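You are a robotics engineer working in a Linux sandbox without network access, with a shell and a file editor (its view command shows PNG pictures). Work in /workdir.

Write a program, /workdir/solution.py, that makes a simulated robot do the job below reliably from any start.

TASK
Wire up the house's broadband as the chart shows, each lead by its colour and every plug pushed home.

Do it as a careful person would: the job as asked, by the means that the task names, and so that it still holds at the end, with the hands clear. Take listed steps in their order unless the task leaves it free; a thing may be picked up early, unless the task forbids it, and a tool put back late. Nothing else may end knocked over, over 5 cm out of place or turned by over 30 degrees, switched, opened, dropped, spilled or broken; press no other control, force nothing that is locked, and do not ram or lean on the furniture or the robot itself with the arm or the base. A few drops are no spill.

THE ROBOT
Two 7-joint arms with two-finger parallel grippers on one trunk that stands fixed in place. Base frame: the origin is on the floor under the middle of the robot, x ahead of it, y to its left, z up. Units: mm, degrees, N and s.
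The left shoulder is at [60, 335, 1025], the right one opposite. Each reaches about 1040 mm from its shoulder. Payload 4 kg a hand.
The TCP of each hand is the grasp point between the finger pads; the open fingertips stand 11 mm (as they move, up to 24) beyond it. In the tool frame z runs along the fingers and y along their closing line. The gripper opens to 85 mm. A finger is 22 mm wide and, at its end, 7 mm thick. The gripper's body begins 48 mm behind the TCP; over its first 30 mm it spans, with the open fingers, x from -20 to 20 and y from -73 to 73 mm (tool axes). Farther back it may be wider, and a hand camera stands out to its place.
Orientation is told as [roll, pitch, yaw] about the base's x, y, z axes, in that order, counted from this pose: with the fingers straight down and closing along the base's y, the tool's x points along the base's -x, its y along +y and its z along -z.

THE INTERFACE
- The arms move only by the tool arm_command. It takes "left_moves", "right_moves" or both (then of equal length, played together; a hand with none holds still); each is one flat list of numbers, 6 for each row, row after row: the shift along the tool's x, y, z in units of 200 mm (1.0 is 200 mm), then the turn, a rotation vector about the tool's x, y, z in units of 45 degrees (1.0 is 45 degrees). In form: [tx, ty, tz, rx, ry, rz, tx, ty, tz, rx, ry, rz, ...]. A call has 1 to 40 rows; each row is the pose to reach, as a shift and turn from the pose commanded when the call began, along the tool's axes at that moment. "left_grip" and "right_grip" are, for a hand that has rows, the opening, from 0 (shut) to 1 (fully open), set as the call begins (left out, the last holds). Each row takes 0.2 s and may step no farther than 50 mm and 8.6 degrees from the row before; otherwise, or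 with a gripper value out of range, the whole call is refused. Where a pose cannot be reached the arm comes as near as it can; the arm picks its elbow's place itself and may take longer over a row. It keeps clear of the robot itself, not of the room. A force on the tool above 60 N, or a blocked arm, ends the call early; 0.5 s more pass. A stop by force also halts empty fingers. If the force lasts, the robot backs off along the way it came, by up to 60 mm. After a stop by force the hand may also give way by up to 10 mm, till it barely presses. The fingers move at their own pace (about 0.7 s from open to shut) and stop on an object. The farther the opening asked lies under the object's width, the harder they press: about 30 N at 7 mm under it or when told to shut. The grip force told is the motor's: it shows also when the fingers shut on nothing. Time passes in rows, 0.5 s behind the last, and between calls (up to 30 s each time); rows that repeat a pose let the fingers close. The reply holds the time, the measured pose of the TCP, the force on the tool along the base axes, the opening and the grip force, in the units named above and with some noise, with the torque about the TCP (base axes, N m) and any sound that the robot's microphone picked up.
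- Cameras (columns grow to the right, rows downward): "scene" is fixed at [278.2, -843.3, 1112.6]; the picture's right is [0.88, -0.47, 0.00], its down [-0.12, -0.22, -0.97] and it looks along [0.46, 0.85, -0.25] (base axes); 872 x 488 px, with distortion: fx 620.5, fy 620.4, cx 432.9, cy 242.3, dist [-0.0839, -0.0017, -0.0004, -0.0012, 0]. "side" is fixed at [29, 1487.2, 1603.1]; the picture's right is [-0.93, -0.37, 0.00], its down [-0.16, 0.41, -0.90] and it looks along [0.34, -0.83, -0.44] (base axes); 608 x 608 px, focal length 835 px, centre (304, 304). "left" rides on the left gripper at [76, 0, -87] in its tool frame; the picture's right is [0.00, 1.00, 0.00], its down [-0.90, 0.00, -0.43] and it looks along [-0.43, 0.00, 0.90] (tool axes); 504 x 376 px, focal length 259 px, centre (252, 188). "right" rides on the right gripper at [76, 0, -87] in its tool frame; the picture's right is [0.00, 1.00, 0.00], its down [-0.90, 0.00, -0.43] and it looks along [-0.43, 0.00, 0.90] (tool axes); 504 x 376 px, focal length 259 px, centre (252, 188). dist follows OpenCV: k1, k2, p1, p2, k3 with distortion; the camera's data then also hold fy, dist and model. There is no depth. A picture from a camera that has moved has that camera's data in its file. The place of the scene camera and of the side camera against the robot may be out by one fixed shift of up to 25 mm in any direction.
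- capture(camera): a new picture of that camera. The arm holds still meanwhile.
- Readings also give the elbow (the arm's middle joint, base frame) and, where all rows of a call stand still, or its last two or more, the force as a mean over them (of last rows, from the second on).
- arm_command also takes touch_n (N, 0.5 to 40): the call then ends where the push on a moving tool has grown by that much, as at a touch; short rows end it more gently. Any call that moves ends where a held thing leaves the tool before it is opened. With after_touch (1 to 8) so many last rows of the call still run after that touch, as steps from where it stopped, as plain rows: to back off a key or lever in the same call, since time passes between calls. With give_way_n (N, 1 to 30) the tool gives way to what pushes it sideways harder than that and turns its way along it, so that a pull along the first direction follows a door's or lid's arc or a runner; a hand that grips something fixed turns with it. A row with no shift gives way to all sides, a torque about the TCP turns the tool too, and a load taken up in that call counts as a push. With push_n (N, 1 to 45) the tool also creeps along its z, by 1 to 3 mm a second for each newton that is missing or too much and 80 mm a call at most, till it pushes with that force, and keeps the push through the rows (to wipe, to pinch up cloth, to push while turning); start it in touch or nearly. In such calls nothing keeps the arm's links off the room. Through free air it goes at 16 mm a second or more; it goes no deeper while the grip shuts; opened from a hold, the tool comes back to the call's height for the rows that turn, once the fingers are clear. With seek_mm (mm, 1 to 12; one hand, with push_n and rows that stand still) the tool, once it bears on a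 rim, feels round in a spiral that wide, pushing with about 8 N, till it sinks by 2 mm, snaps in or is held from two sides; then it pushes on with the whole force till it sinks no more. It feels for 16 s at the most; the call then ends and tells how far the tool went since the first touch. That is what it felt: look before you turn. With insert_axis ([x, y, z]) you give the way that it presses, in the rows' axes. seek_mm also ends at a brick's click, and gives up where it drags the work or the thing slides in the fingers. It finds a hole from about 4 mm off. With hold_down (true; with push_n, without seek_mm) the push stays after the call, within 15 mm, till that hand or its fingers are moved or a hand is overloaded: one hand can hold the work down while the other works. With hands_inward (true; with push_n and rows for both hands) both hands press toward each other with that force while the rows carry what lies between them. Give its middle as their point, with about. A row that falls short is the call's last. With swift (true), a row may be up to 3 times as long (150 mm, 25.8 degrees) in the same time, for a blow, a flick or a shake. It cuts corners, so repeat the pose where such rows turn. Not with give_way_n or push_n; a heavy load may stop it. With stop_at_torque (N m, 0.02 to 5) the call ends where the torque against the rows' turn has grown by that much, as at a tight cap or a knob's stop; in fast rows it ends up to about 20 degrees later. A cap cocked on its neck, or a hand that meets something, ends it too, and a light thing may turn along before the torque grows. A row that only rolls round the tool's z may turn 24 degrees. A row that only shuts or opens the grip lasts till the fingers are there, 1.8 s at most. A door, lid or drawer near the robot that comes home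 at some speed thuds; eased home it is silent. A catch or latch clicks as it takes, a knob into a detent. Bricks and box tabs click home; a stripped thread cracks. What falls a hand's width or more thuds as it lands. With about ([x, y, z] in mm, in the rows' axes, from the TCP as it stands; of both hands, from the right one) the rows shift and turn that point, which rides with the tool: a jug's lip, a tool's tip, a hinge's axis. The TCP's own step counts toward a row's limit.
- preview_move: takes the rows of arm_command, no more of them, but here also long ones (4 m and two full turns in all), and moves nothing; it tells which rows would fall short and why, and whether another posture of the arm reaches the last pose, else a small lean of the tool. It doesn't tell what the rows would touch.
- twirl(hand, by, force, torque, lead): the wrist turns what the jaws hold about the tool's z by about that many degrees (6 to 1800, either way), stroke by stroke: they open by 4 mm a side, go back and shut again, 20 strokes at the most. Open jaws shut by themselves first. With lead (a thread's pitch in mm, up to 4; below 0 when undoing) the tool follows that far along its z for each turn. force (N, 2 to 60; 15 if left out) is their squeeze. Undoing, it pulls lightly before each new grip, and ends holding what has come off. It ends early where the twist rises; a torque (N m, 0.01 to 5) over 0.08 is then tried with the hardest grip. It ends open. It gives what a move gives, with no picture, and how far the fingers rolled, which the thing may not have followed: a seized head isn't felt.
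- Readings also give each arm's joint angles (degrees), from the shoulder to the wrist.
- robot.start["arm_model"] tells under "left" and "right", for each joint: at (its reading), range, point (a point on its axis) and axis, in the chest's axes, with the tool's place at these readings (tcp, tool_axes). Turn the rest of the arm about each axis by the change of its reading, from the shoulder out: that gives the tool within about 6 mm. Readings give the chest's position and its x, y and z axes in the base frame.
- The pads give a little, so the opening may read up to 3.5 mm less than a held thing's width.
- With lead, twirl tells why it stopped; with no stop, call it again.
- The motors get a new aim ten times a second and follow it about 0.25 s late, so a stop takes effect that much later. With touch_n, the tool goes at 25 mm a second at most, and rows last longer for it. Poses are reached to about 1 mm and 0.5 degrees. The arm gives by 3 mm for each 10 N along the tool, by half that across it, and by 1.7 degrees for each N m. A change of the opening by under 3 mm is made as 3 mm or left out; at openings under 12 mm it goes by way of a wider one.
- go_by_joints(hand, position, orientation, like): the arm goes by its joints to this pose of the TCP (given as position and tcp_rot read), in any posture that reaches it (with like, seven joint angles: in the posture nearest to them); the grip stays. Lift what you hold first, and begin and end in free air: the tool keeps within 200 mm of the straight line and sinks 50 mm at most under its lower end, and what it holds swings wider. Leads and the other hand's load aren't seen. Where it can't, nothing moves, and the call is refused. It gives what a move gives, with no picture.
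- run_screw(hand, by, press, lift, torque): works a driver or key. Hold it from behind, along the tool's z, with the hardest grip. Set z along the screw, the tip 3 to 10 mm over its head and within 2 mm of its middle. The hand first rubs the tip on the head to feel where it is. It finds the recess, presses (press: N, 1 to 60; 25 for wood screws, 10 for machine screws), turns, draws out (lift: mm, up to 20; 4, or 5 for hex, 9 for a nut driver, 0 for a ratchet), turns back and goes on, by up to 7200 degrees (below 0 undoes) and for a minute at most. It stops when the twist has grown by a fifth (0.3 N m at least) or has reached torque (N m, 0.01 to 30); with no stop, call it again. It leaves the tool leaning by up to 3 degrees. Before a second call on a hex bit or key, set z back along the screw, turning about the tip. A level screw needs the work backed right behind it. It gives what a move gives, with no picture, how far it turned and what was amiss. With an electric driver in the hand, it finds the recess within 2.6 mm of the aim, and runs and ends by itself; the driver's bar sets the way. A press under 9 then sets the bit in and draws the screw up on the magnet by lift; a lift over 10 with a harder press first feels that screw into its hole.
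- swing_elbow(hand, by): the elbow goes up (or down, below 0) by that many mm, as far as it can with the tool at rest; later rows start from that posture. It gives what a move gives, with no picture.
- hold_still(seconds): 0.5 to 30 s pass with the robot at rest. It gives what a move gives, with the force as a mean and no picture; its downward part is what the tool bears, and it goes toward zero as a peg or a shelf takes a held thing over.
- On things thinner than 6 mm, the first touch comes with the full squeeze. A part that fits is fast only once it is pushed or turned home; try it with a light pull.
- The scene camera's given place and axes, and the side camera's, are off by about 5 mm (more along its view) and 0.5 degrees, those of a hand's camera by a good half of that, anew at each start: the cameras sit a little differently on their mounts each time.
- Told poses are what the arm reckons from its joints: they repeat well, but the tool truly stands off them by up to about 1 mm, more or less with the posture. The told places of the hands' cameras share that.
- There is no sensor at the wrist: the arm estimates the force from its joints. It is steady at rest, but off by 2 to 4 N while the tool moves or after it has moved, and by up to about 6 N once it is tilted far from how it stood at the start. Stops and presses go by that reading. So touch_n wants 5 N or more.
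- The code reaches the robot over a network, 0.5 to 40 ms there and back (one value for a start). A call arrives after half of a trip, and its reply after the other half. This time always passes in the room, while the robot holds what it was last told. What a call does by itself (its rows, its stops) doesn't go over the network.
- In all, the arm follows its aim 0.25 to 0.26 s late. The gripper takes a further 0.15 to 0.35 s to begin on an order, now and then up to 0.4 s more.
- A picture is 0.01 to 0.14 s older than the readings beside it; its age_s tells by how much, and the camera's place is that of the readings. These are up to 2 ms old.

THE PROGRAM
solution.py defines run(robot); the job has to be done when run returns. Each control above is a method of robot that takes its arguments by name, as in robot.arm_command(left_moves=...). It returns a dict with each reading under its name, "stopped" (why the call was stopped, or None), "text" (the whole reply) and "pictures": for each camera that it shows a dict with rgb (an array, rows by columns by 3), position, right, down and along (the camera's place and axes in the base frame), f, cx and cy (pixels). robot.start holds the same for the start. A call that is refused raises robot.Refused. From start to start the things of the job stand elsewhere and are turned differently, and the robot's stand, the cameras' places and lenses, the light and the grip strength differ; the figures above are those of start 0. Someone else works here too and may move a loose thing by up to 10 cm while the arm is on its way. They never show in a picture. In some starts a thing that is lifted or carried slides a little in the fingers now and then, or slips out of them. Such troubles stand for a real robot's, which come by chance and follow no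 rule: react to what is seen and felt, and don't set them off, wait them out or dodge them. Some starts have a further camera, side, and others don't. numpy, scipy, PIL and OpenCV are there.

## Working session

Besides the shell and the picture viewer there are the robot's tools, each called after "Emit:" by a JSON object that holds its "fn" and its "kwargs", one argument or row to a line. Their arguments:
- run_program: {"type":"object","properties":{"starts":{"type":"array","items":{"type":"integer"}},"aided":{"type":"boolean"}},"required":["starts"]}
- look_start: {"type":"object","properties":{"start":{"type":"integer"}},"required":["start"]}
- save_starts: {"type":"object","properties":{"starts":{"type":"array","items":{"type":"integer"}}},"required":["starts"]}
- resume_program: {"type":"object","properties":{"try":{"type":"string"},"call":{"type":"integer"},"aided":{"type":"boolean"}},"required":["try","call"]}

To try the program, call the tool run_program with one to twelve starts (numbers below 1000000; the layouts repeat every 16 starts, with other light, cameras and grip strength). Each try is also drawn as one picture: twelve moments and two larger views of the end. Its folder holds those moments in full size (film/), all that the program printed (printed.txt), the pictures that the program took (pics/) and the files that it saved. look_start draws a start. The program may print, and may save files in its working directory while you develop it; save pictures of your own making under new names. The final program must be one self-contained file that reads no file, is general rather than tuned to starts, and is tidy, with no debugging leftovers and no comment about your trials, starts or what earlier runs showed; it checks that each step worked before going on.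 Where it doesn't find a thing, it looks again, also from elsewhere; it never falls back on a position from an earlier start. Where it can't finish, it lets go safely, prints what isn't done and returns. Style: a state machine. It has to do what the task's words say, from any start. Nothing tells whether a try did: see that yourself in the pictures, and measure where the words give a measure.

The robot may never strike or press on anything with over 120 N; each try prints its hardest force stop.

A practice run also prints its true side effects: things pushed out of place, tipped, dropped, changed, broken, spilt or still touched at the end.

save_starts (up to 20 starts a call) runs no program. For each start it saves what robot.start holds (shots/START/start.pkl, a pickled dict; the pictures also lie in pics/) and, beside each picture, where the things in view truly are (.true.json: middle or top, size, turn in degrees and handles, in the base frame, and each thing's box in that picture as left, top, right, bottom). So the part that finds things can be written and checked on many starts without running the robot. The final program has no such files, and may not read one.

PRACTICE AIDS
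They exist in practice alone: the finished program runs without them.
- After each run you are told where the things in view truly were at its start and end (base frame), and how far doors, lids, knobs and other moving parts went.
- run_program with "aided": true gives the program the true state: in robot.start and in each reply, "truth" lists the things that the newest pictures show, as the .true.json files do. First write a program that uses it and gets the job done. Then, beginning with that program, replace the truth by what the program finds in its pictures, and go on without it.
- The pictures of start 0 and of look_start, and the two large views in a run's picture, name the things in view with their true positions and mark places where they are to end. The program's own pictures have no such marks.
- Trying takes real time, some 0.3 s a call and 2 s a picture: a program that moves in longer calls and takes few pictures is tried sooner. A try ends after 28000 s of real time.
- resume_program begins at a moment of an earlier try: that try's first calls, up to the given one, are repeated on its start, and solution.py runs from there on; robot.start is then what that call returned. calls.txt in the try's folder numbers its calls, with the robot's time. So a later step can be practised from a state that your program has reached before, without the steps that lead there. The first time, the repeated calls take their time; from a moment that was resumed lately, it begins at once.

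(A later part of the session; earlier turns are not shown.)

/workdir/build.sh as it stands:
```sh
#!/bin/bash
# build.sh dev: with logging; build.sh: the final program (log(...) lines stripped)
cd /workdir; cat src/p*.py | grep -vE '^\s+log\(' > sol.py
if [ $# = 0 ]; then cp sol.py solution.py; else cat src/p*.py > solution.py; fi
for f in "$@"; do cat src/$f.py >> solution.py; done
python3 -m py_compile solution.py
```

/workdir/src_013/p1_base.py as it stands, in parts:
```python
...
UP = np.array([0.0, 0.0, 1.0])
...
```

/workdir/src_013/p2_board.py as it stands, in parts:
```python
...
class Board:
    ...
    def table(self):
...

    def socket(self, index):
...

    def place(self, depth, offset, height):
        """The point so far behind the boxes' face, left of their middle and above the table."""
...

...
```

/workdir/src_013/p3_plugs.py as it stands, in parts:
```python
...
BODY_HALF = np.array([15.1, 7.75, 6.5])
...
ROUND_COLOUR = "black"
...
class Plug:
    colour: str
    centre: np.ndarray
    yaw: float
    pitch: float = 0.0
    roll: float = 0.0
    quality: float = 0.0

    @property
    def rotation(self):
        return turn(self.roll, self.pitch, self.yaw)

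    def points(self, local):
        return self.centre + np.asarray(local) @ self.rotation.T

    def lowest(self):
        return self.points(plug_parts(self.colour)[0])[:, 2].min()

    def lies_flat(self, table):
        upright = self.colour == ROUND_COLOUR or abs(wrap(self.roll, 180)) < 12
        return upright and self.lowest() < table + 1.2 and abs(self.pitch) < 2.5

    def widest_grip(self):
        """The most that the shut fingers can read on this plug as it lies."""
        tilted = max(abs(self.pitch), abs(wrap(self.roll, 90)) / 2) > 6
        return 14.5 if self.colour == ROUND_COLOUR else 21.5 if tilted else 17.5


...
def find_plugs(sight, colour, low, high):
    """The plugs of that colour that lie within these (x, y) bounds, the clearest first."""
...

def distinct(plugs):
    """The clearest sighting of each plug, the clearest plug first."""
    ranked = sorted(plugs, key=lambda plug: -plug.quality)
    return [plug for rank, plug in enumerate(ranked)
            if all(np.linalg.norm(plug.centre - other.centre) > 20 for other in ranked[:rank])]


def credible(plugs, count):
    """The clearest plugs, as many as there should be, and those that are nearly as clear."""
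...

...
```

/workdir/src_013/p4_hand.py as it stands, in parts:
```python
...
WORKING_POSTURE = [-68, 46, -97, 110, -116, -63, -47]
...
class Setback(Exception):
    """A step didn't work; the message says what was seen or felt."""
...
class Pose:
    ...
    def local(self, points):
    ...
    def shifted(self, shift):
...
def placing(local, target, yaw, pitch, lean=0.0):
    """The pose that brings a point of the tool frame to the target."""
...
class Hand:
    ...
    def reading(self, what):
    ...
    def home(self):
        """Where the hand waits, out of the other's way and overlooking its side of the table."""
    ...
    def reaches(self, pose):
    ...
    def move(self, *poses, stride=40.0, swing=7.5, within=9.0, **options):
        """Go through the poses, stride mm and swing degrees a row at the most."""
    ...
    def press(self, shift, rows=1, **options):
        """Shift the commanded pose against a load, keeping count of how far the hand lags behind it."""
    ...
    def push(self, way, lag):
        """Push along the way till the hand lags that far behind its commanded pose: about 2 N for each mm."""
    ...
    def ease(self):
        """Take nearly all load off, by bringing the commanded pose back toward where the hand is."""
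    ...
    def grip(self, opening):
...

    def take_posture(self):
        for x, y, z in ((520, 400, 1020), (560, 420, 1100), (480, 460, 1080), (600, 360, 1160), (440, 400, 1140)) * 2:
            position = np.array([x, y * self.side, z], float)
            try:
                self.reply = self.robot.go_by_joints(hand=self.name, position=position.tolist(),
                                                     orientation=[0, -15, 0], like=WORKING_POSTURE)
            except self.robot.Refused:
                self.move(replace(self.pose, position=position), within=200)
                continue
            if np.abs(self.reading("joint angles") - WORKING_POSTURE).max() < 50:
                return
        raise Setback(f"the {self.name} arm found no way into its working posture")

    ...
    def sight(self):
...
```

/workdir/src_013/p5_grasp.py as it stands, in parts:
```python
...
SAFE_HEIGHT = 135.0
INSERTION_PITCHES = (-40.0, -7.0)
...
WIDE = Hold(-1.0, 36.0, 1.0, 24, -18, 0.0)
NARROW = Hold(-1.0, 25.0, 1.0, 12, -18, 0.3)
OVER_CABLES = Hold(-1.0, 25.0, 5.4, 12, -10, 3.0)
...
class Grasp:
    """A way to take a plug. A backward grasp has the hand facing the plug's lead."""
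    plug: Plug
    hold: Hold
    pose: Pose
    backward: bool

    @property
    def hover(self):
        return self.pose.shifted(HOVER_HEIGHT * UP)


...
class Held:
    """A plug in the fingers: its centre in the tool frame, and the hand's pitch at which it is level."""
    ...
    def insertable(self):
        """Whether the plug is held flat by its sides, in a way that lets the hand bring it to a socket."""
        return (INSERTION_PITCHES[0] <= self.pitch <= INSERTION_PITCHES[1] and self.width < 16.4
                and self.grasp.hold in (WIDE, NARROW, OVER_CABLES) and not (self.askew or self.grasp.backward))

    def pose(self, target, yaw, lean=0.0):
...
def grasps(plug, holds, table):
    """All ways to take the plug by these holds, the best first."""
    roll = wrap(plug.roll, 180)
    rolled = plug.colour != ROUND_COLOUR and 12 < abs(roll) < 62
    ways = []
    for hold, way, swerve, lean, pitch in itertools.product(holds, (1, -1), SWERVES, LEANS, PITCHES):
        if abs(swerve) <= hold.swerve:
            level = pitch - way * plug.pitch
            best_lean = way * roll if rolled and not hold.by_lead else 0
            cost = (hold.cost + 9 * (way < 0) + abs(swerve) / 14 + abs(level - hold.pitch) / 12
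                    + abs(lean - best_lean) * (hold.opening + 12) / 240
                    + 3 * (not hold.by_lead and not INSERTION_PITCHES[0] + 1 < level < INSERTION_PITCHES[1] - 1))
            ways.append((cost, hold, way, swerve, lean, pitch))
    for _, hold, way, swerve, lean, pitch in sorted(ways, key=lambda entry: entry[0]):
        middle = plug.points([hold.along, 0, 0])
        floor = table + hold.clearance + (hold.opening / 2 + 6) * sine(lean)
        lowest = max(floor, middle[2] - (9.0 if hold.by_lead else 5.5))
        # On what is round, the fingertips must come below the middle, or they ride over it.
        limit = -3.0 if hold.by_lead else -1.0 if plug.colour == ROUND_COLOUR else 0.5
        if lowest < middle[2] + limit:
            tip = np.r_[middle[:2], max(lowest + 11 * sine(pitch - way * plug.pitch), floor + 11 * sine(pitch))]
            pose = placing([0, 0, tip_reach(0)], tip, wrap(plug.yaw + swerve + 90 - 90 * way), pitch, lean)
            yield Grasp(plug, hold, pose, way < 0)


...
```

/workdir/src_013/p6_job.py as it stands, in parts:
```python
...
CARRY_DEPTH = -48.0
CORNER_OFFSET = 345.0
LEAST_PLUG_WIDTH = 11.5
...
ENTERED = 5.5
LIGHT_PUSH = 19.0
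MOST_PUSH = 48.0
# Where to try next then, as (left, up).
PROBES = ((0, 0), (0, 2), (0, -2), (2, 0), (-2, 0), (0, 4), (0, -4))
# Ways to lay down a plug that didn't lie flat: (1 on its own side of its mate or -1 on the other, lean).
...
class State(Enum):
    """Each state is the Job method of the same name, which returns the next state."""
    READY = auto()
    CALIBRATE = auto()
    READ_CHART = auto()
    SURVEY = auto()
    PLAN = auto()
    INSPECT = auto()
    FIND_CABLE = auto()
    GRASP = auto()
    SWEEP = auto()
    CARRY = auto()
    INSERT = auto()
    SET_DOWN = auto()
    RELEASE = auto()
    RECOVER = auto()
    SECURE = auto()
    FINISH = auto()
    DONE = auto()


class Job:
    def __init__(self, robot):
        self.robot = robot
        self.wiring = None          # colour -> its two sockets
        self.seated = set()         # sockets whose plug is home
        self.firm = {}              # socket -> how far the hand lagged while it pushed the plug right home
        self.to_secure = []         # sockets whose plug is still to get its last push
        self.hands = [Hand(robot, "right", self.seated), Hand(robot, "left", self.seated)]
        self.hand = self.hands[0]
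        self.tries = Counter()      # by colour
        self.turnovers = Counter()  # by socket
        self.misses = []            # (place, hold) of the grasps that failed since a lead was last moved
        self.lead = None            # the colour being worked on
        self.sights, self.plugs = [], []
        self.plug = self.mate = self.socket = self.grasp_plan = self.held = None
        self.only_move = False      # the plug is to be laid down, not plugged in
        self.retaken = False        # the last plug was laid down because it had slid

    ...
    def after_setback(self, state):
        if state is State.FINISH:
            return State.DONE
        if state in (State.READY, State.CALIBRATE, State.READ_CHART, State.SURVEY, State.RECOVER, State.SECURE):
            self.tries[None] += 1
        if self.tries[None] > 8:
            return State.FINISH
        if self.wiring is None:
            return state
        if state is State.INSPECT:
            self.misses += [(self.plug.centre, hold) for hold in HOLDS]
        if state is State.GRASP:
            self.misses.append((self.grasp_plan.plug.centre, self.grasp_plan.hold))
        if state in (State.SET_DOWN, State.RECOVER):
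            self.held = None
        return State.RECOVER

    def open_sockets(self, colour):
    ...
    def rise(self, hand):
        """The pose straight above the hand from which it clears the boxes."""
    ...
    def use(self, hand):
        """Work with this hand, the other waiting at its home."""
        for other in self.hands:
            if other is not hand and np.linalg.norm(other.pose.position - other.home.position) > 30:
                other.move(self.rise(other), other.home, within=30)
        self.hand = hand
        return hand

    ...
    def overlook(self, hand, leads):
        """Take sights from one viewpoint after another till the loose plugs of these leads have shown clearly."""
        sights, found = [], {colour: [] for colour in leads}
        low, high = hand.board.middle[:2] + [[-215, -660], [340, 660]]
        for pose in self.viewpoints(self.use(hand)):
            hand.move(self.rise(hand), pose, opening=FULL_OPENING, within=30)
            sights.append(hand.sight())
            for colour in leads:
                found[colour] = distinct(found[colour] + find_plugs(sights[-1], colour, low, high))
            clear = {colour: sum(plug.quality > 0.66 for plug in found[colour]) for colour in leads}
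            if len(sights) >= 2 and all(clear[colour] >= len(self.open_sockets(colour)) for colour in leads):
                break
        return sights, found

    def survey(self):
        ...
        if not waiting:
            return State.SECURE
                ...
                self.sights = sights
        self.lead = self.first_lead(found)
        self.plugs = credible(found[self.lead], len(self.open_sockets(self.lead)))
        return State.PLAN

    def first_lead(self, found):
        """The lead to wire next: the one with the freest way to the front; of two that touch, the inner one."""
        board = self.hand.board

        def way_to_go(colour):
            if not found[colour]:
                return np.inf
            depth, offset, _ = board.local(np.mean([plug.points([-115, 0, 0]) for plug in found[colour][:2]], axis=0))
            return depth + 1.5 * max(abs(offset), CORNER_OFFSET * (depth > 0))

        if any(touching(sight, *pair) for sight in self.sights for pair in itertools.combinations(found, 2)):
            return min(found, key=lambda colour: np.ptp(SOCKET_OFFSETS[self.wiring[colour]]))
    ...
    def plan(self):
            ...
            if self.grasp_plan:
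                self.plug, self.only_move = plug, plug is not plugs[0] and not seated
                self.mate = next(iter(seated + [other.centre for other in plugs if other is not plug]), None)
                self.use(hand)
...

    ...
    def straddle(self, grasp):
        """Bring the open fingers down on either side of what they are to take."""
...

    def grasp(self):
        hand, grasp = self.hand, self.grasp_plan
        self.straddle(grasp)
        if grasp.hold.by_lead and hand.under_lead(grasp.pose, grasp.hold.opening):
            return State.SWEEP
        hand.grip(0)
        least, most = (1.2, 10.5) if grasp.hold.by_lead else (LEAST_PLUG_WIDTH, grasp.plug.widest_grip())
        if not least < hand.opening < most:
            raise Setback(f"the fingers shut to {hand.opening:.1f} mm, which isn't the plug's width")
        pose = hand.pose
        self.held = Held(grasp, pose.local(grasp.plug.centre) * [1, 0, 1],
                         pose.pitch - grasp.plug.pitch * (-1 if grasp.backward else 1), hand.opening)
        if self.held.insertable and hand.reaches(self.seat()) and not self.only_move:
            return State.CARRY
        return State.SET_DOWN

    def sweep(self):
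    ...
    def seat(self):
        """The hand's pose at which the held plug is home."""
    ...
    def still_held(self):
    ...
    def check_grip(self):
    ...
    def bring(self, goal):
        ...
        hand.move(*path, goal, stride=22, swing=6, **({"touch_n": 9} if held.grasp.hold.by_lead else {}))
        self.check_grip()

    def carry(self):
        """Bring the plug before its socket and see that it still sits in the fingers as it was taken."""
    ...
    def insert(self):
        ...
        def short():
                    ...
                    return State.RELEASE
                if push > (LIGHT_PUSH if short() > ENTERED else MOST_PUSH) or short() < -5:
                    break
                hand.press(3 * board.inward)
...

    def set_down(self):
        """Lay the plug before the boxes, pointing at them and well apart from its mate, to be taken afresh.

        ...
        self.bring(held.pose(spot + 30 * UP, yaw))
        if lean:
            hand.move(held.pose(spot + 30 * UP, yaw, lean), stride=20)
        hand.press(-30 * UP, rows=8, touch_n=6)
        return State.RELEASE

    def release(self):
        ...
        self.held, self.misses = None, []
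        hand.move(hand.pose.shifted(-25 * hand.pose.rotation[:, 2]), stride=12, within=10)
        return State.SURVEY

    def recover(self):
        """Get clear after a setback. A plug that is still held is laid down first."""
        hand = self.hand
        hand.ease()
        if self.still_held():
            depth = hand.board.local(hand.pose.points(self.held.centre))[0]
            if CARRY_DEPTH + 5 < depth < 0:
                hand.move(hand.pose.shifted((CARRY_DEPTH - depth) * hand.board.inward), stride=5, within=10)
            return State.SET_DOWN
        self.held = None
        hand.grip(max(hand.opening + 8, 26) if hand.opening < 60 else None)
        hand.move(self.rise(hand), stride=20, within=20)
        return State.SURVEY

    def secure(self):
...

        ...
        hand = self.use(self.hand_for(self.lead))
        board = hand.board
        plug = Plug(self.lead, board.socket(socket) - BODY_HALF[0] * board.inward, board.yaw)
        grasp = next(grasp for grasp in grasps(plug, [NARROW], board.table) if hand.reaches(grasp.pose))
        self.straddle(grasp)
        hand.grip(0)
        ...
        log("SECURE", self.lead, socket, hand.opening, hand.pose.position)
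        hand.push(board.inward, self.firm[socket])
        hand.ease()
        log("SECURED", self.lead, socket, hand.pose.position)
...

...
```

```bash
cd /workdir && python3 - <<'EOF'
import re
def sub(path, old, new, count=1):
    s = open(path).read()
    assert s.count(old) >= 1, (path, old)
    assert count != 1 or s.count(old) == 1, (path, old, s.count(old))
    open(path, "w").write(s.replace(old, new))

H, G, J, P = "src/p4_hand.py", "src/p5_grasp.py", "src/p6_job.py", "src/p3_plugs.py"

# ---- hand
sub(H, '''    @property
    def heard_snap(self):''', '''    @property
    def at_home(self):
        return np.linalg.norm(self.pose.position - self.home.position) < 30

    @property
    def in_posture(self):
        """Whether the arm, with the hand at or near its home, has its working posture."""
        return np.abs(self.reading("joint angles") - WORKING_POSTURE).max() < 50

    @property
    def heard_snap(self):''')
sub(H, '''            if np.abs(self.reading("joint angles") - WORKING_POSTURE).max() < 50:
                return''', '''            if self.in_posture:
                return''')
sub(H, '''    def take_posture(self):''', '''    def lift_off(self, goal):
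        """Rise to the goal. Where a lead holds the fingers back, give way along its pull and try again."""
        for _ in range(4):
            rest = self.reading("force")
            self.move(goal, touch_n=10, within=np.inf)
            if not self.reply["stopped"]:
                return
            pull = self.reading("force") - rest
            give = 35 * pull / max(np.linalg.norm(pull), 1.0)
            self.press(give, rows=7, touch_n=10)
            goal = goal.shifted(give * [1, 1, 0])

    def take_posture(self):''')

# ---- grasp
sub(G, '''    """A way to take a plug. A backward grasp has the hand facing the plug's lead."""
    plug: Plug
    hold: Hold
    pose: Pose
    backward: bool
''', '''    """A way to take a plug."""
    plug: Plug
    hold: Hold
    pose: Pose
    backward: bool      # the hand faces the plug's lead
    bite: float         # how far the fingertips come below the plug's middle
''')
sub(G, '''        """Whether the plug is held flat by its sides, in a way that lets the hand bring it to a socket."""
        return (INSERTION_PITCHES[0] <= self.pitch <= INSERTION_PITCHES[1] and self.width < 16.4
                and self.grasp.hold in (WIDE, NARROW, OVER_CABLES) and not (self.askew or self.grasp.backward))
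''', '''        """Whether the plug is held firmly by its sides, in a way that lets the hand bring it to a socket."""
        firm = self.grasp.bite > 2.5 if self.grasp.plug.colour == ROUND_COLOUR else self.width < 16.4
        return (firm and INSERTION_PITCHES[0] <= self.pitch <= INSERTION_PITCHES[1]
                and self.grasp.hold in (WIDE, NARROW, OVER_CABLES) and not (self.askew or self.grasp.backward))
''')
sub(G, '''        limit = -3.0 if hold.by_lead else -1.0 if plug.colour == ROUND_COLOUR else 0.5
        if lowest < middle[2] + limit:''', '''        bite = middle[2] - lowest
        if bite > (3.0 if hold.by_lead else 1.0 if plug.colour == ROUND_COLOUR else -0.5):''')
sub(G, "yield Grasp(plug, hold, pose, way < 0)", "yield Grasp(plug, hold, pose, way < 0, bite)")

# ---- plugs
sub(P, '''    def lowest(self):''', '''    @property
    def clear(self):
        """Whether its outline matched the pictures well."""
        return self.quality > 0.66

    def lowest(self):''')
sub(P, '''def distinct(plugs):''', '''def plugs_on_table(sight, colour):
    return find_plugs(sight, colour, *(sight.board.middle[:2] + [[-190, -660], [340, 660]]))


def distinct(plugs):''')

# ---- job
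sub(J, '''# Where to try next then, as (left, up).
PROBES = ((0, 0), (0, 2), (0, -2), (2, 0), (-2, 0), (0, 4), (0, -4))''',
'''# Where to aim, one try after another, as (left, up). The nose dips under the push, so the first aim is high.
PROBES = ((0, 1), (0, 3), (0, -1), (2, 1), (-2, 1), (0, 5), (0, -3))''')
sub(J, '''    INSERT = auto()
    SET_DOWN = auto()
''', '''    INSERT = auto()
    WITHDRAW = auto()
    HOIST = auto()
    SET_DOWN = auto()
    LOWER = auto()
''')
sub(J, '''        self.lead = None            # the colour being worked on
''', '''        self.untouched = {}         # colour -> its plugs as first seen, for the leads not yet worked on
        self.lead = None            # the colour being worked on
''')
sub(J, '''        if state in (State.SET_DOWN, State.RECOVER):
            self.held = None
        return State.RECOVER
''', '''        if state is State.INSERT:
            return State.WITHDRAW
        if self.still_held() and state is not State.LOWER:
            return State.SET_DOWN if state is State.CARRY else State.LOWER
        return State.RECOVER
''')
sub(J, '''            if other is not hand and np.linalg.norm(other.pose.position - other.home.position) > 30:''',
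       '''            if other is not hand and not other.at_home:''')
sub(J, '''        low, high = hand.board.middle[:2] + [[-215, -660], [340, 660]]
''', '')
sub(J, '''            sights.append(hand.sight())
            for colour in leads:
                found[colour] = distinct(found[colour] + find_plugs(sights[-1], colour, low, high))
            clear = {colour: sum(plug.quality > 0.66 for plug in found[colour]) for colour in leads}
''', '''            if hand.at_home and not hand.in_posture:
                hand.take_posture()
            sights.append(hand.sight())
            for colour in leads:
                found[colour] = distinct(found[colour] + plugs_on_table(sights[-1], colour))
            clear = {colour: sum(plug.clear for plug in found[colour]) for colour in leads}
''')
sub(J, '''        self.lead = self.first_lead(found)
        self.plugs = credible(found[self.lead], len(self.open_sockets(self.lead)))
        return State.PLAN
''', '''        self.lead = self.first_lead(found)
        self.plugs = credible(found.pop(self.lead), len(self.open_sockets(self.lead)))
        self.untouched.pop(self.lead, None)
        for colour in filter(self.dragged, self.untouched):
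            self.lead = colour
            return State.SURVEY
        self.untouched.update({colour: plugs for colour, plugs in found.items() if not self.tries[colour]})
        return State.PLAN

    def dragged(self, colour):
        """Whether this lead has come along with another. It is then wired first, before it is pulled off the table."""
        before = [plug.centre for plug in self.untouched[colour]]
        now = (plug.centre for sight in self.sights for plug in plugs_on_table(sight, colour) if plug.clear)
        return len(before) > 1 and any(np.linalg.norm(before - place, axis=1).min() > 80 for place in now)
''')
sub(J, '''                self.plug, self.only_move = plug, plug is not plugs[0] and not seated
''', '''                # The outer plug is moved to free the inner one; where that hasn't helped, it takes the near socket.
                outer = plug is not plugs[0] and not seated
                self.plug, self.only_move = plug, outer and self.tries[self.lead] < 6
                self.socket = sockets[-1] if outer and not self.only_move else sockets[0]
''')
sub(J, '''    def grasp(self):
        hand, grasp = self.hand, self.grasp_plan
''', '''    def take(self, grasp):
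        """Shut the fingers, and see by their opening that they hold what they should."""
        hand = self.hand
        hand.grip(0)
        least, most = (1.2, 10.5) if grasp.hold.by_lead else (LEAST_PLUG_WIDTH, grasp.plug.widest_grip())
        if not least < hand.opening < most:
            raise Setback(f"the fingers shut to {hand.opening:.1f} mm, which isn't the plug's width")
        pose = hand.pose
        self.held = Held(grasp, pose.local(grasp.plug.centre) * [1, 0, 1],
                         pose.pitch - grasp.plug.pitch * (-1 if grasp.backward else 1), hand.opening)

    def grasp(self):
        hand, grasp = self.hand, self.grasp_plan
''')
sub(J, '''            return State.SWEEP
        hand.grip(0)
        least, most = (1.2, 10.5) if grasp.hold.by_lead else (LEAST_PLUG_WIDTH, grasp.plug.widest_grip())
        if not least < hand.opening < most:
            raise Setback(f"the fingers shut to {hand.opening:.1f} mm, which isn't the plug's width")
        pose = hand.pose
        self.held = Held(grasp, pose.local(grasp.plug.centre) * [1, 0, 1],
                         pose.pitch - grasp.plug.pitch * (-1 if grasp.backward else 1), hand.opening)
        if self.held.insertable and hand.reaches(self.seat()) and not self.only_move:
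            return State.CARRY
        return State.SET_DOWN
''', '''            return State.SWEEP
        self.take(grasp)
        if self.held.insertable and hand.reaches(self.seat()) and not self.only_move:
            return State.CARRY
        return State.HOIST if self.mate is None and not grasp.hold.by_lead else State.SET_DOWN
''')
sub(J, '''                if push > (LIGHT_PUSH if short() > ENTERED else MOST_PUSH) or short() < -5:
''', '''                self.check_grip()
                if push > (LIGHT_PUSH if short() > ENTERED else MOST_PUSH) or short() < -5:
''')
sub(J, '''    def set_down(self):''', '''    def grasp_at(self, socket, sag=0.0):
        """The grasp for a plug in this socket: one that is home, or one that sags so far out and down."""
        hand, board = self.hand, self.hand.board
        plug = Plug(self.lead, board.socket(socket) - (BODY_HALF[0] + sag) * board.inward - sag * UP, board.yaw)
        return next(grasp for grasp in grasps(plug, [NARROW], board.table) if hand.reaches(grasp.pose))

    def withdraw(self):
        """Draw the plug back from its socket. One that has left the fingers may hang in it, and is felt for there."""
        hand, board = self.hand, self.hand.board
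        for _ in range(2):
            hand.ease()
            if not self.still_held():
                self.held, grasp = None, self.grasp_at(self.socket, sag=4.0)
                hand.grip(grasp.hold.opening)
                self.straddle(grasp)
                self.take(grasp)
            depth = board.local(hand.pose.points(self.held.centre))[0]
            hand.move(hand.pose.shifted((CARRY_DEPTH - depth) * board.inward), stride=5, within=10)
            if self.still_held():
                return State.SET_DOWN
        raise Setback("the plug doesn't come out of its socket")

    def hoist(self):
        """A lead whose other end doesn't show may hang over the table's edge: lift it all onto the table."""
        hand, board, held = self.hand, self.hand.board, self.held
        offset = (CORNER_OFFSET + 75) * hand.side
        tops = (placing(held.centre, board.place(depth, offset, 500), board.yaw, -55) for depth in (150, 100, 50, 0))
        top = next(filter(hand.reaches, tops))
        hand.move(self.rise(hand), top, stride=20, touch_n=12)
        self.mate = top.position
        low = held.pose(board.place(CARRY_DEPTH, offset - 130 * hand.side, SAFE_HEIGHT), board.yaw)
        hand.move(top.shifted(-150 * UP), low, stride=15)
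        self.check_grip()
        return State.SET_DOWN

    def set_down(self):''')
sub(J, '''        if lean:
            hand.move(held.pose(spot + 30 * UP, yaw, lean), stride=20)
        hand.press(-30 * UP, rows=8, touch_n=6)
        return State.RELEASE
''', '''        leaning = held.pose(spot + 30 * UP, yaw, lean)
        if lean and hand.reaches(leaning):
            hand.move(leaning, stride=20)
        return State.LOWER

    def lower(self):
        """Lower what the hand holds, where it is, till it touches."""
        hand = self.hand
        drop = hand.board.local(hand.pose.points(self.held.centre))[2] - BODY_HALF[2]
        hand.press(-drop * UP, rows=int(np.clip(drop / 4, 1, 40)), touch_n=6)
        return State.RELEASE
''')
sub(J, '''stride=12, within=10)
        return State.SURVEY
''', '''stride=12, within=10)
        hand.lift_off(self.rise(hand))
        return State.SURVEY
''')
sub(J, '''        """Get clear after a setback. A plug that is still held is laid down first."""
        hand = self.hand
        hand.ease()
        if self.still_held():
            depth = hand.board.local(hand.pose.points(self.held.centre))[0]
            if CARRY_DEPTH + 5 < depth < 0:
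                hand.move(hand.pose.shifted((CARRY_DEPTH - depth) * hand.board.inward), stride=5, within=10)
            return State.SET_DOWN
        self.held = None
        hand.grip(max(hand.opening + 8, 26) if hand.opening < 60 else None)
        hand.move(self.rise(hand), stride=20, within=20)
        return State.SURVEY
''', '''        """Get clear after a setback."""
        hand, self.held = self.hand, None
        hand.ease()
        hand.grip(max(hand.opening + 8, 26) if hand.opening < 60 else None)
        hand.lift_off(self.rise(hand))
        return State.SURVEY
''')
sub(J, '''        board = hand.board
        plug = Plug(self.lead, board.socket(socket) - BODY_HALF[0] * board.inward, board.yaw)
        grasp = next(grasp for grasp in grasps(plug, [NARROW], board.table) if hand.reaches(grasp.pose))
''', '''        grasp = self.grasp_at(socket)
''')
sub(J, "        hand.push(board.inward, self.firm[socket])\n", "        hand.push(hand.board.inward, self.firm[socket])\n")
EOF
awk 'length>120' src/p*.py; ./build.sh dev; python3 t_names.py
```

```text
unused []
undefined {'stride', 'setback'}
```

```bash
cd /workdir && python3 - <<'EOF'
p="src/p6_job.py"; s=open(p).read()
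old='''        tops = (placing(held.centre, board.place(depth, offset, 500), board.yaw, -55) for depth in (150, 100, 50, 0))
        top = next(filter(hand.reaches, tops))
'''
new='''        top = placing(held.centre, board.place(120, offset, 500), board.yaw, -55)
'''
assert old in s; open(p,"w").write(s.replace(old,new))
EOF
./build.sh dev
```

```text
(no output)
```

Emit:
{"fn": "run_program", "kwargs": {
  "starts": [105,121,137,69,85,81,80,86,90,67,71,76]
}}

```text
start 105: the program ran to its end; ended at 536 s after 363 calls; force stops 0; side effects: none; picture: runs/014_start105/film.png
truly, at the start (base frame, mm): yellow lead middle [566.0, 513.0, 744.0]; yellow plug middle [691.0, 517.0, 746.0], turned -101.0 degrees; yellow plug middle [679.0, 473.0, 747.0], turned -92.0 degrees; black lead middle [634.0, 422.0, 746.0]; black plug middle [746.0, 372.0, 746.0], turned -125.0 degrees; black plug middle [714.0, 330.0, 746.0], turned -127.0 degrees; blue lead middle [569.0, -462.0, 743.0]; blue plug middle [692.0, -449.0, 746.0], turned -98.0 degrees; blue plug middle [684.0, -507.0, 746.0], turned -98.0 degrees; green lead middle [680.0, -380.0, 743.0]; green plug middle [802.0, -358.0, 746.0], turned -93.0 degrees; green plug middle [799.0, -416.0, 746.0], turned -93.0 degrees
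truly, at the end (base frame, mm): yellow lead middle [574.0, 119.0, 773.0]; yellow plug middle [666.0, 226.0, 788.0], turned -90.0 degrees; yellow plug middle [666.0, 23.0, 788.0], turned -90.0 degrees; black lead middle [550.0, 106.0, 761.0]; black plug middle [665.0, 145.0, 788.0], turned -90.0 degrees; black plug middle [665.0, 73.0, 788.0], turned -90.0 degrees; blue lead middle [557.0, -125.0, 767.0]; blue plug middle [666.0, -27.0, 788.0], turned -90.0 degrees; blue plug middle [666.0, -224.0, 788.0], turned -90.0 degrees; green lead middle [550.0, -114.0, 761.0]; green plug middle [666.0, -77.0, 788.0], turned -90.0 degrees; green plug middle [666.0, -152.0, 788.0], turned -90.0 degrees
green: LAN 2 to DOWNSTAIRS
blue: LAN 1 to UPSTAIRS
yellow: LINE to WAN
black: POWER 12 V to ROUTER 12 V
carry (black): the left hand stopped 55 mm off its aim
set_down (black): the left hand stopped 10 mm off its aim
inspect (black): the plug is no longer where it was seen
all plugs are home

start 121: the program ran to its end; ended at 551 s after 372 calls; force stops 0; side effects: none; picture: runs/014_start121/film.png
truly, at the start (base frame, mm): yellow lead middle [566.0, 513.0, 744.0]; yellow plug middle [691.0, 517.0, 746.0], turned -101.0 degrees; yellow plug middle [679.0, 473.0, 747.0], turned -92.0 degrees; black lead middle [635.0, 422.0, 746.0]; black plug middle [747.0, 372.0, 746.0], turned -125.0 degrees; black plug middle [714.0, 330.0, 746.0], turned -127.0 degrees; blue lead middle [568.0, -463.0, 743.0]; blue plug middle [692.0, -450.0, 746.0], turned -98.0 degrees; blue plug middle [684.0, -507.0, 746.0], turned -98.0 degrees; green lead middle [680.0, -381.0, 743.0]; green plug middle [802.0, -359.0, 746.0], turned -94.0 degrees; green plug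 middle [799.0, -417.0, 746.0], turned -94.0 degrees
truly, at the end (base frame, mm): yellow lead middle [576.0, 119.0, 774.0]; yellow plug middle [666.0, 226.0, 788.0], turned -90.0 degrees; yellow plug middle [666.0, 23.0, 788.0], turned -90.0 degrees; black lead middle [550.0, 109.0, 760.0]; black plug middle [664.0, 145.0, 787.0], turned -90.0 degrees; black plug middle [665.0, 73.0, 788.0], turned -90.0 degrees; blue lead middle [557.0, -126.0, 767.0]; blue plug middle [666.0, -27.0, 788.0], turned -90.0 degrees; blue plug middle [666.0, -224.0, 788.0], turned -90.0 degrees; green lead middle [550.0, -114.0, 761.0]; green plug middle [666.0, -77.0, 788.0], turned -90.0 degrees; green plug middle [666.0, -152.0, 788.0], turned -90.0 degrees
green: LAN 2 to DOWNSTAIRS
blue: LAN 1 to UPSTAIRS
yellow: LINE to WAN
black: POWER 12 V to ROUTER 12 V
set_down (black): the left hand stopped 62 mm off its aim
all plugs are home

start 137: the program ran to its end; ended at 510 s after 349 calls; force stops 0; side effects: none; picture: runs/014_start137/film.png
truly, at the start (base frame, mm): yellow lead middle [566.0, 513.0, 744.0]; yellow plug middle [691.0, 517.0, 746.0], turned -101.0 degrees; yellow plug middle [679.0, 473.0, 747.0], turned -92.0 degrees; black lead middle [635.0, 422.0, 746.0]; black plug middle [747.0, 372.0, 746.0], turned -125.0 degrees; black plug middle [714.0, 330.0, 746.0], turned -127.0 degrees; blue lead middle [568.0, -463.0, 743.0]; blue plug middle [692.0, -450.0, 746.0], turned -98.0 degrees; blue plug middle [684.0, -507.0, 746.0], turned -98.0 degrees; green lead middle [680.0, -381.0, 743.0]; green plug middle [802.0, -359.0, 746.0], turned -94.0 degrees; green plug middle [799.0, -417.0, 746.0], turned -94.0 degrees
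truly, at the end (base frame, mm): yellow lead middle [567.0, 111.0, 769.0]; yellow plug middle [667.0, 226.0, 788.0], turned -90.0 degrees; yellow plug middle [666.0, 23.0, 788.0], turned -90.0 degrees; black lead middle [550.0, 103.0, 763.0]; black plug middle [665.0, 145.0, 788.0], turned -90.0 degrees; black plug middle [665.0, 73.0, 788.0], turned -90.0 degrees; blue lead middle [557.0, -126.0, 767.0]; blue plug middle [666.0, -27.0, 788.0], turned -90.0 degrees; blue plug middle [666.0, -224.0, 788.0], turned -90.0 degrees; green lead middle [550.0, -114.0, 761.0]; green plug middle [666.0, -77.0, 788.0], turned -90.0 degrees; green plug middle [666.0, -152.0, 788.0], turned -90.0 degrees
green: LAN 2 to DOWNSTAIRS
blue: LAN 1 to UPSTAIRS
yellow: LINE to WAN
black: POWER 12 V to ROUTER 12 V
carry (black): the left hand stopped 57 mm off its aim
all plugs are home

start 69: the program ran to its end; ended at 487 s after 326 calls; force stops 0; side effects: none; picture: runs/014_start69/film.png
truly, at the start (base frame, mm): yellow lead middle [750.0, 396.0, 743.0]; yellow plug middle [831.0, 490.0, 746.0], turned -54.0 degrees; yellow plug middle [865.0, 443.0, 746.0], turned -54.0 degrees; black lead middle [609.0, 375.0, 744.0]; black plug middle [731.0, 381.0, 747.0], turned -101.0 degrees; black plug middle [721.0, 325.0, 746.0], turned -101.0 degrees; blue lead middle [739.0, -490.0, 743.0]; blue plug middle [859.0, -458.0, 746.0], turned -88.0 degrees; blue plug middle [861.0, -516.0, 746.0], turned -88.0 degrees; green lead middle [586.0, -364.0, 743.0]; green plug middle [699.0, -312.0, 746.0], turned -79.0 degrees; green plug middle [710.0, -369.0, 746.0], turned -79.0 degrees
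truly, at the end (base frame, mm): yellow lead middle [558.0, 123.0, 767.0]; yellow plug middle [666.0, 225.0, 788.0], turned -90.0 degrees; yellow plug middle [666.0, 23.0, 788.0], turned -90.0 degrees; black lead middle [550.0, 108.0, 761.0]; black plug middle [665.0, 145.0, 788.0], turned -90.0 degrees; black plug middle [665.0, 73.0, 788.0], turned -90.0 degrees; blue lead middle [557.0, -126.0, 767.0]; blue plug middle [666.0, -27.0, 788.0], turned -90.0 degrees; blue plug middle [666.0, -224.0, 788.0], turned -90.0 degrees; green lead middle [550.0, -114.0, 761.0]; green plug middle [666.0, -77.0, 788.0], turned -90.0 degrees; green plug middle [666.0, -152.0, 788.0], turned -90.0 degrees
green: LAN 2 to DOWNSTAIRS
blue: LAN 1 to UPSTAIRS
yellow: LINE to WAN
black: POWER 12 V to ROUTER 12 V
all plugs are home

start 85: the program ran to its end; ended at 490 s after 340 calls; force stops 0; side effects: none; picture: runs/014_start85/film.png
truly, at the start (base frame, mm): yellow lead middle [750.0, 396.0, 743.0]; yellow plug middle [831.0, 490.0, 746.0], turned -54.0 degrees; yellow plug middle [865.0, 443.0, 746.0], turned -54.0 degrees; black lead middle [609.0, 375.0, 744.0]; black plug middle [731.0, 381.0, 747.0], turned -101.0 degrees; black plug middle [721.0, 325.0, 746.0], turned -101.0 degrees; blue lead middle [739.0, -490.0, 743.0]; blue plug middle [859.0, -458.0, 746.0], turned -88.0 degrees; blue plug middle [861.0, -516.0, 746.0], turned -88.0 degrees; green lead middle [586.0, -364.0, 743.0]; green plug middle [699.0, -312.0, 746.0], turned -79.0 degrees; green plug middle [710.0, -369.0, 746.0], turned -79.0 degrees
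truly, at the end (base frame, mm): yellow lead middle [558.0, 124.0, 767.0]; yellow plug middle [667.0, 226.0, 788.0], turned -90.0 degrees; yellow plug middle [666.0, 23.0, 788.0], turned -90.0 degrees; black lead middle [550.0, 107.0, 761.0]; black plug middle [665.0, 145.0, 788.0], turned -91.0 degrees; black plug middle [665.0, 73.0, 788.0], turned -90.0 degrees; blue lead middle [557.0, -126.0, 767.0]; blue plug middle [666.0, -27.0, 788.0], turned -90.0 degrees; blue plug middle [666.0, -224.0, 788.0], turned -90.0 degrees; green lead middle [550.0, -114.0, 761.0]; green plug middle [666.0, -77.0, 788.0], turned -90.0 degrees; green plug middle [666.0, -152.0, 788.0], turned -90.0 degrees
green: LAN 2 to DOWNSTAIRS
blue: LAN 1 to UPSTAIRS
yellow: LINE to WAN
black: POWER 12 V to ROUTER 12 V
all plugs are home

start 81: the program ran to its end; ended at 806 s after 509 calls; force stops 0; side effects: none; picture: runs/014_start81/film.png
truly, at the start (base frame, mm): yellow lead middle [565.0, 484.0, 743.0]; yellow plug middle [687.0, 459.0, 746.0], turned -115.0 degrees; yellow plug middle [662.0, 406.0, 746.0], turned -115.0 degrees; black lead middle [677.0, 444.0, 749.0]; black plug middle [798.0, 447.0, 746.0], turned -103.0 degrees; black plug middle [785.0, 391.0, 746.0], turned -103.0 degrees; blue lead middle [733.0, -482.0, 743.0]; blue plug middle [821.0, -395.0, 746.0], turned -59.0 degrees; blue plug middle [852.0, -445.0, 746.0], turned -59.0 degrees; green lead middle [681.0, -355.0, 743.0]; green plug middle [779.0, -279.0, 746.0], turned -66.0 degrees; green plug middle [803.0, -332.0, 746.0], turned -66.0 degrees
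truly, at the end (base frame, mm): yellow lead middle [559.0, 181.0, 781.0]; yellow plug middle [666.0, 73.0, 788.0], turned -90.0 degrees; yellow plug middle [666.0, 276.0, 788.0], turned 90.0 degrees; black lead middle [551.0, 159.0, 762.0]; black plug middle [665.0, 195.0, 788.0], turned -90.0 degrees; black plug middle [665.0, 123.0, 788.0], turned -90.0 degrees; blue lead middle [557.0, -76.0, 767.0]; blue plug middle [666.0, 23.0, 788.0], turned -90.0 degrees; blue plug middle [666.0, -174.0, 788.0], turned -90.0 degrees; green lead middle [550.0, -66.0, 761.0]; green plug middle [666.0, -27.0, 788.0], turned -90.0 degrees; green plug middle [666.0, -102.0, 788.0], turned -90.0 degrees
green: LAN 2 to DOWNSTAIRS
blue: LAN 1 to UPSTAIRS
yellow: LINE to WAN
black: POWER 12 V to ROUTER 12 V
insert (black): the plug doesn't snap home
carry (black): the plug has slid in the fingers
inspect (yellow): the two views of the plug don't agree
grasp (yellow): the fingers shut to 20.8 mm, which isn't the plug's width
all plugs are home

start 80: the program ran to its end; ended at 446 s after 306 calls; force stops 0; side effects: none; picture: runs/014_start80/film.png
truly, at the start (base frame, mm): yellow lead middle [571.0, 457.0, 760.0]; yellow plug middle [680.0, 505.0, 748.0], turned -157.0 degrees; yellow plug middle [694.0, 447.0, 749.0], turned -5.0 degrees; black lead middle [643.0, 387.0, 743.0]; black plug middle [765.0, 380.0, 746.0], turned -106.0 degrees; black plug middle [747.0, 325.0, 746.0], turned -107.0 degrees; blue lead middle [729.0, -376.0, 743.0]; blue plug middle [853.0, -372.0, 746.0], turned -102.0 degrees; blue plug middle [841.0, -429.0, 746.0], turned -102.0 degrees; green lead middle [513.0, -255.0, 742.0]; green plug middle [633.0,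 -226.0, 746.0], turned -90.0 degrees; green plug middle [633.0, -284.0, 746.0], turned -90.0 degrees
truly, at the end (base frame, mm): yellow lead middle [558.0, 123.0, 767.0]; yellow plug middle [667.0, 225.0, 788.0], turned -90.0 degrees; yellow plug middle [666.0, 23.0, 788.0], turned -90.0 degrees; black lead middle [550.0, 108.0, 761.0]; black plug middle [665.0, 145.0, 788.0], turned -90.0 degrees; black plug middle [665.0, 73.0, 788.0], turned -90.0 degrees; blue lead middle [557.0, -125.0, 767.0]; blue plug middle [666.0, -27.0, 788.0], turned -90.0 degrees; blue plug middle [666.0, -224.0, 788.0], turned -90.0 degrees; green lead middle [550.0, -114.0, 761.0]; green plug middle [666.0, -77.0, 788.0], turned -90.0 degrees; green plug middle [666.0, -152.0, 788.0], turned -90.0 degrees
green: LAN 2 to DOWNSTAIRS
blue: LAN 1 to UPSTAIRS
yellow: LINE to WAN
black: POWER 12 V to ROUTER 12 V
all plugs are home

start 86: the program ran to its end; ended at 479 s after 321 calls; force stops 0; side effects: none; picture: runs/014_start86/film.png
truly, at the start (base frame, mm): yellow lead middle [795.0, 222.0, 783.0]; yellow plug middle [864.0, 309.0, 746.0], turned -56.0 degrees; yellow plug middle [897.0, 261.0, 746.0], turned -56.0 degrees; black lead middle [570.0, 372.0, 743.0]; black plug middle [684.0, 325.0, 746.0], turned -126.0 degrees; black plug middle [649.0, 278.0, 746.0], turned -126.0 degrees; blue lead middle [754.0, -445.0, 743.0]; blue plug middle [863.0, -384.0, 746.0], turned -74.0 degrees; blue plug middle [878.0, -440.0, 746.0], turned -74.0 degrees; green lead middle [611.0, -417.0, 744.0]; green plug middle [730.0, -380.0, 746.0], turned -86.0 degrees; green plug middle [733.0, -437.0, 747.0], turned -87.0 degrees
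truly, at the end (base frame, mm): yellow lead middle [556.0, 70.0, 797.0]; yellow plug middle [667.0, 176.0, 788.0], turned -90.0 degrees; yellow plug middle [666.0, -27.0, 788.0], turned -90.0 degrees; black lead middle [550.0, 57.0, 761.0]; black plug middle [665.0, 95.0, 788.0], turned -90.0 degrees; black plug middle [665.0, 23.0, 788.0], turned -90.0 degrees; blue lead middle [557.0, -176.0, 767.0]; blue plug middle [666.0, -77.0, 788.0], turned -90.0 degrees; blue plug middle [666.0, -274.0, 788.0], turned -90.0 degrees; green lead middle [550.0, -164.0, 761.0]; green plug middle [666.0, -127.0, 788.0], turned -90.0 degrees; green plug middle [666.0, -202.0, 788.0], turned -90.0 degrees
green: LAN 2 to DOWNSTAIRS
blue: LAN 1 to UPSTAIRS
yellow: LINE to WAN
black: POWER 12 V to ROUTER 12 V
all plugs are home

start 90: the program ran to its end; ended at 491 s after 329 calls; force stops 0; side effects: none; picture: runs/014_start90/film.png
truly, at the start (base frame, mm): yellow lead middle [555.0, 425.0, 743.0]; yellow plug middle [630.0, 524.0, 746.0], turned -51.0 degrees; yellow plug middle [667.0, 479.0, 746.0], turned -51.0 degrees; black lead middle [668.0, 365.0, 743.0]; black plug middle [779.0, 417.0, 746.0], turned -79.0 degrees; black plug middle [790.0, 360.0, 746.0], turned -79.0 degrees; blue lead middle [517.0, -319.0, 742.0]; blue plug middle [640.0, -302.0, 746.0], turned -96.0 degrees; blue plug middle [634.0, -360.0, 746.0], turned -96.0 degrees; green lead middle [756.0, -251.0, 753.0]; green plug middle [882.0, -250.0, 746.0], turned -114.0 degrees; green plug middle [858.0, -303.0, 746.0], turned -114.0 degrees
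truly, at the end (base frame, mm): yellow lead middle [559.0, 174.0, 765.0]; yellow plug middle [667.0, 276.0, 788.0], turned -90.0 degrees; yellow plug middle [667.0, 73.0, 788.0], turned -90.0 degrees; black lead middle [549.0, 158.0, 764.0]; black plug middle [665.0, 195.0, 788.0], turned -90.0 degrees; black plug middle [665.0, 123.0, 788.0], turned -90.0 degrees; blue lead middle [558.0, -76.0, 764.0]; blue plug middle [666.0, 23.0, 788.0], turned -90.0 degrees; blue plug middle [666.0, -174.0, 788.0], turned -90.0 degrees; green lead middle [550.0, -80.0, 775.0]; green plug middle [666.0, -27.0, 788.0], turned -90.0 degrees; green plug middle [666.0, -102.0, 788.0], turned -90.0 degrees
green: LAN 2 to DOWNSTAIRS
blue: LAN 1 to UPSTAIRS
yellow: LINE to WAN
black: POWER 12 V to ROUTER 12 V
all plugs are home

start 67: the program ran to its end; ended at 437 s after 301 calls; force stops 0; side effects: none; picture: runs/014_start67/film.png
truly, at the start (base frame, mm): yellow lead middle [747.0, 454.0, 743.0]; yellow plug middle [871.0, 443.0, 746.0], turned -109.0 degrees; yellow plug middle [852.0, 388.0, 746.0], turned -109.0 degrees; black lead middle [629.0, 364.0, 743.0]; black plug middle [751.0, 374.0, 746.0], turned -99.0 degrees; black plug middle [742.0, 317.0, 746.0], turned -99.0 degrees; blue lead middle [734.0, -404.0, 743.0]; blue plug middle [847.0, -345.0, 746.0], turned -99.0 degrees; blue plug middle [838.0, -402.0, 746.0], turned -99.0 degrees; green lead middle [566.0, -363.0, 743.0]; green plug middle [685.0, -329.0, 746.0], turned -87.0 degrees; green plug middle [688.0, -387.0, 746.0], turned -87.0 degrees
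truly, at the end (base frame, mm): yellow lead middle [558.0, 125.0, 767.0]; yellow plug middle [666.0, 226.0, 788.0], turned -90.0 degrees; yellow plug middle [666.0, 23.0, 788.0], turned -90.0 degrees; black lead middle [550.0, 107.0, 761.0]; black plug middle [665.0, 145.0, 788.0], turned -90.0 degrees; black plug middle [665.0, 73.0, 788.0], turned -90.0 degrees; blue lead middle [561.0, -141.0, 768.0]; blue plug middle [666.0, -27.0, 788.0], turned -90.0 degrees; blue plug middle [666.0, -224.0, 788.0], turned -90.0 degrees; green lead middle [550.0, -115.0, 761.0]; green plug middle [666.0, -77.0, 788.0], turned -90.0 degrees; green plug middle [666.0, -152.0, 788.0], turned -90.0 degrees
green: LAN 2 to DOWNSTAIRS
blue: LAN 1 to UPSTAIRS
yellow: LINE to WAN
black: POWER 12 V to ROUTER 12 V
all plugs are home

start 71: the program ran to its end; ended at 467 s after 317 calls; force stops 0; side effects: none; picture: runs/014_start71/film.png
truly, at the start (base frame, mm): yellow lead middle [760.0, 317.0, 743.0]; yellow plug middle [857.0, 382.0, 746.0], turned -58.0 degrees; yellow plug middle [888.0, 333.0, 746.0], turned -58.0 degrees; black lead middle [522.0, 306.0, 742.0]; black plug middle [626.0, 370.0, 746.0], turned -73.0 degrees; black plug middle [643.0, 315.0, 746.0], turned -73.0 degrees; blue lead middle [761.0, -404.0, 743.0]; blue plug middle [841.0, -304.0, 746.0], turned -62.0 degrees; blue plug middle [868.0, -356.0, 746.0], turned -62.0 degrees; green lead middle [567.0, -382.0, 743.0]; green plug middle [685.0, -343.0, 746.0], turned -85.0 degrees; green plug middle [690.0, -401.0, 746.0], turned -85.0 degrees
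truly, at the end (base frame, mm): yellow lead middle [559.0, 132.0, 767.0]; yellow plug middle [666.0, 226.0, 788.0], turned -90.0 degrees; yellow plug middle [666.0, 23.0, 788.0], turned -90.0 degrees; black lead middle [550.0, 107.0, 761.0]; black plug middle [665.0, 145.0, 788.0], turned -90.0 degrees; black plug middle [665.0, 73.0, 788.0], turned -90.0 degrees; blue lead middle [558.0, -134.0, 767.0]; blue plug middle [666.0, -27.0, 788.0], turned -90.0 degrees; blue plug middle [666.0, -224.0, 788.0], turned -90.0 degrees; green lead middle [550.0, -114.0, 761.0]; green plug middle [666.0, -77.0, 788.0], turned -90.0 degrees; green plug middle [666.0, -152.0, 788.0], turned -90.0 degrees
green: LAN 2 to DOWNSTAIRS
blue: LAN 1 to UPSTAIRS
yellow: LINE to WAN
black: POWER 12 V to ROUTER 12 V
carry (yellow): the plug has slid in the fingers
all plugs are home

start 76: the program ran to its end; ended at 455 s after 313 calls; force stops 0; side effects: none; picture: runs/014_start76/film.png
truly, at the start (base frame, mm): yellow lead middle [653.0, 454.0, 743.0]; yellow plug middle [774.0, 480.0, 746.0], turned -91.0 degrees; yellow plug middle [773.0, 422.0, 746.0], turned -91.0 degrees; black lead middle [537.0, 319.0, 743.0]; black plug middle [649.0, 269.0, 746.0], turned -128.0 degrees; black plug middle [614.0, 223.0, 746.0], turned -128.0 degrees; blue lead middle [798.0, -453.0, 743.0]; blue plug middle [880.0, -359.0, 746.0], turned -55.0 degrees; blue plug middle [913.0, -407.0, 746.0], turned -55.0 degrees; green lead middle [586.0, -328.0, 743.0]; green plug middle [705.0, -365.0, 746.0], turned -121.0 degrees; green plug middle [675.0, -414.0, 746.0], turned -121.0 degrees
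truly, at the end (base frame, mm): yellow lead middle [558.0, 74.0, 767.0]; yellow plug middle [666.0, 176.0, 788.0], turned -90.0 degrees; yellow plug middle [666.0, -27.0, 788.0], turned -90.0 degrees; black lead middle [550.0, 57.0, 761.0]; black plug middle [665.0, 95.0, 788.0], turned -90.0 degrees; black plug middle [665.0, 23.0, 788.0], turned -90.0 degrees; blue lead middle [557.0, -176.0, 767.0]; blue plug middle [666.0, -77.0, 788.0], turned -90.0 degrees; blue plug middle [666.0, -274.0, 788.0], turned -90.0 degrees; green lead middle [550.0, -164.0, 761.0]; green plug middle [666.0, -127.0, 788.0], turned -90.0 degrees; green plug middle [666.0, -202.0, 788.0], turned -90.0 degrees
green: LAN 2 to DOWNSTAIRS
blue: LAN 1 to UPSTAIRS
yellow: LINE to WAN
black: POWER 12 V to ROUTER 12 V
all plugs are home
```

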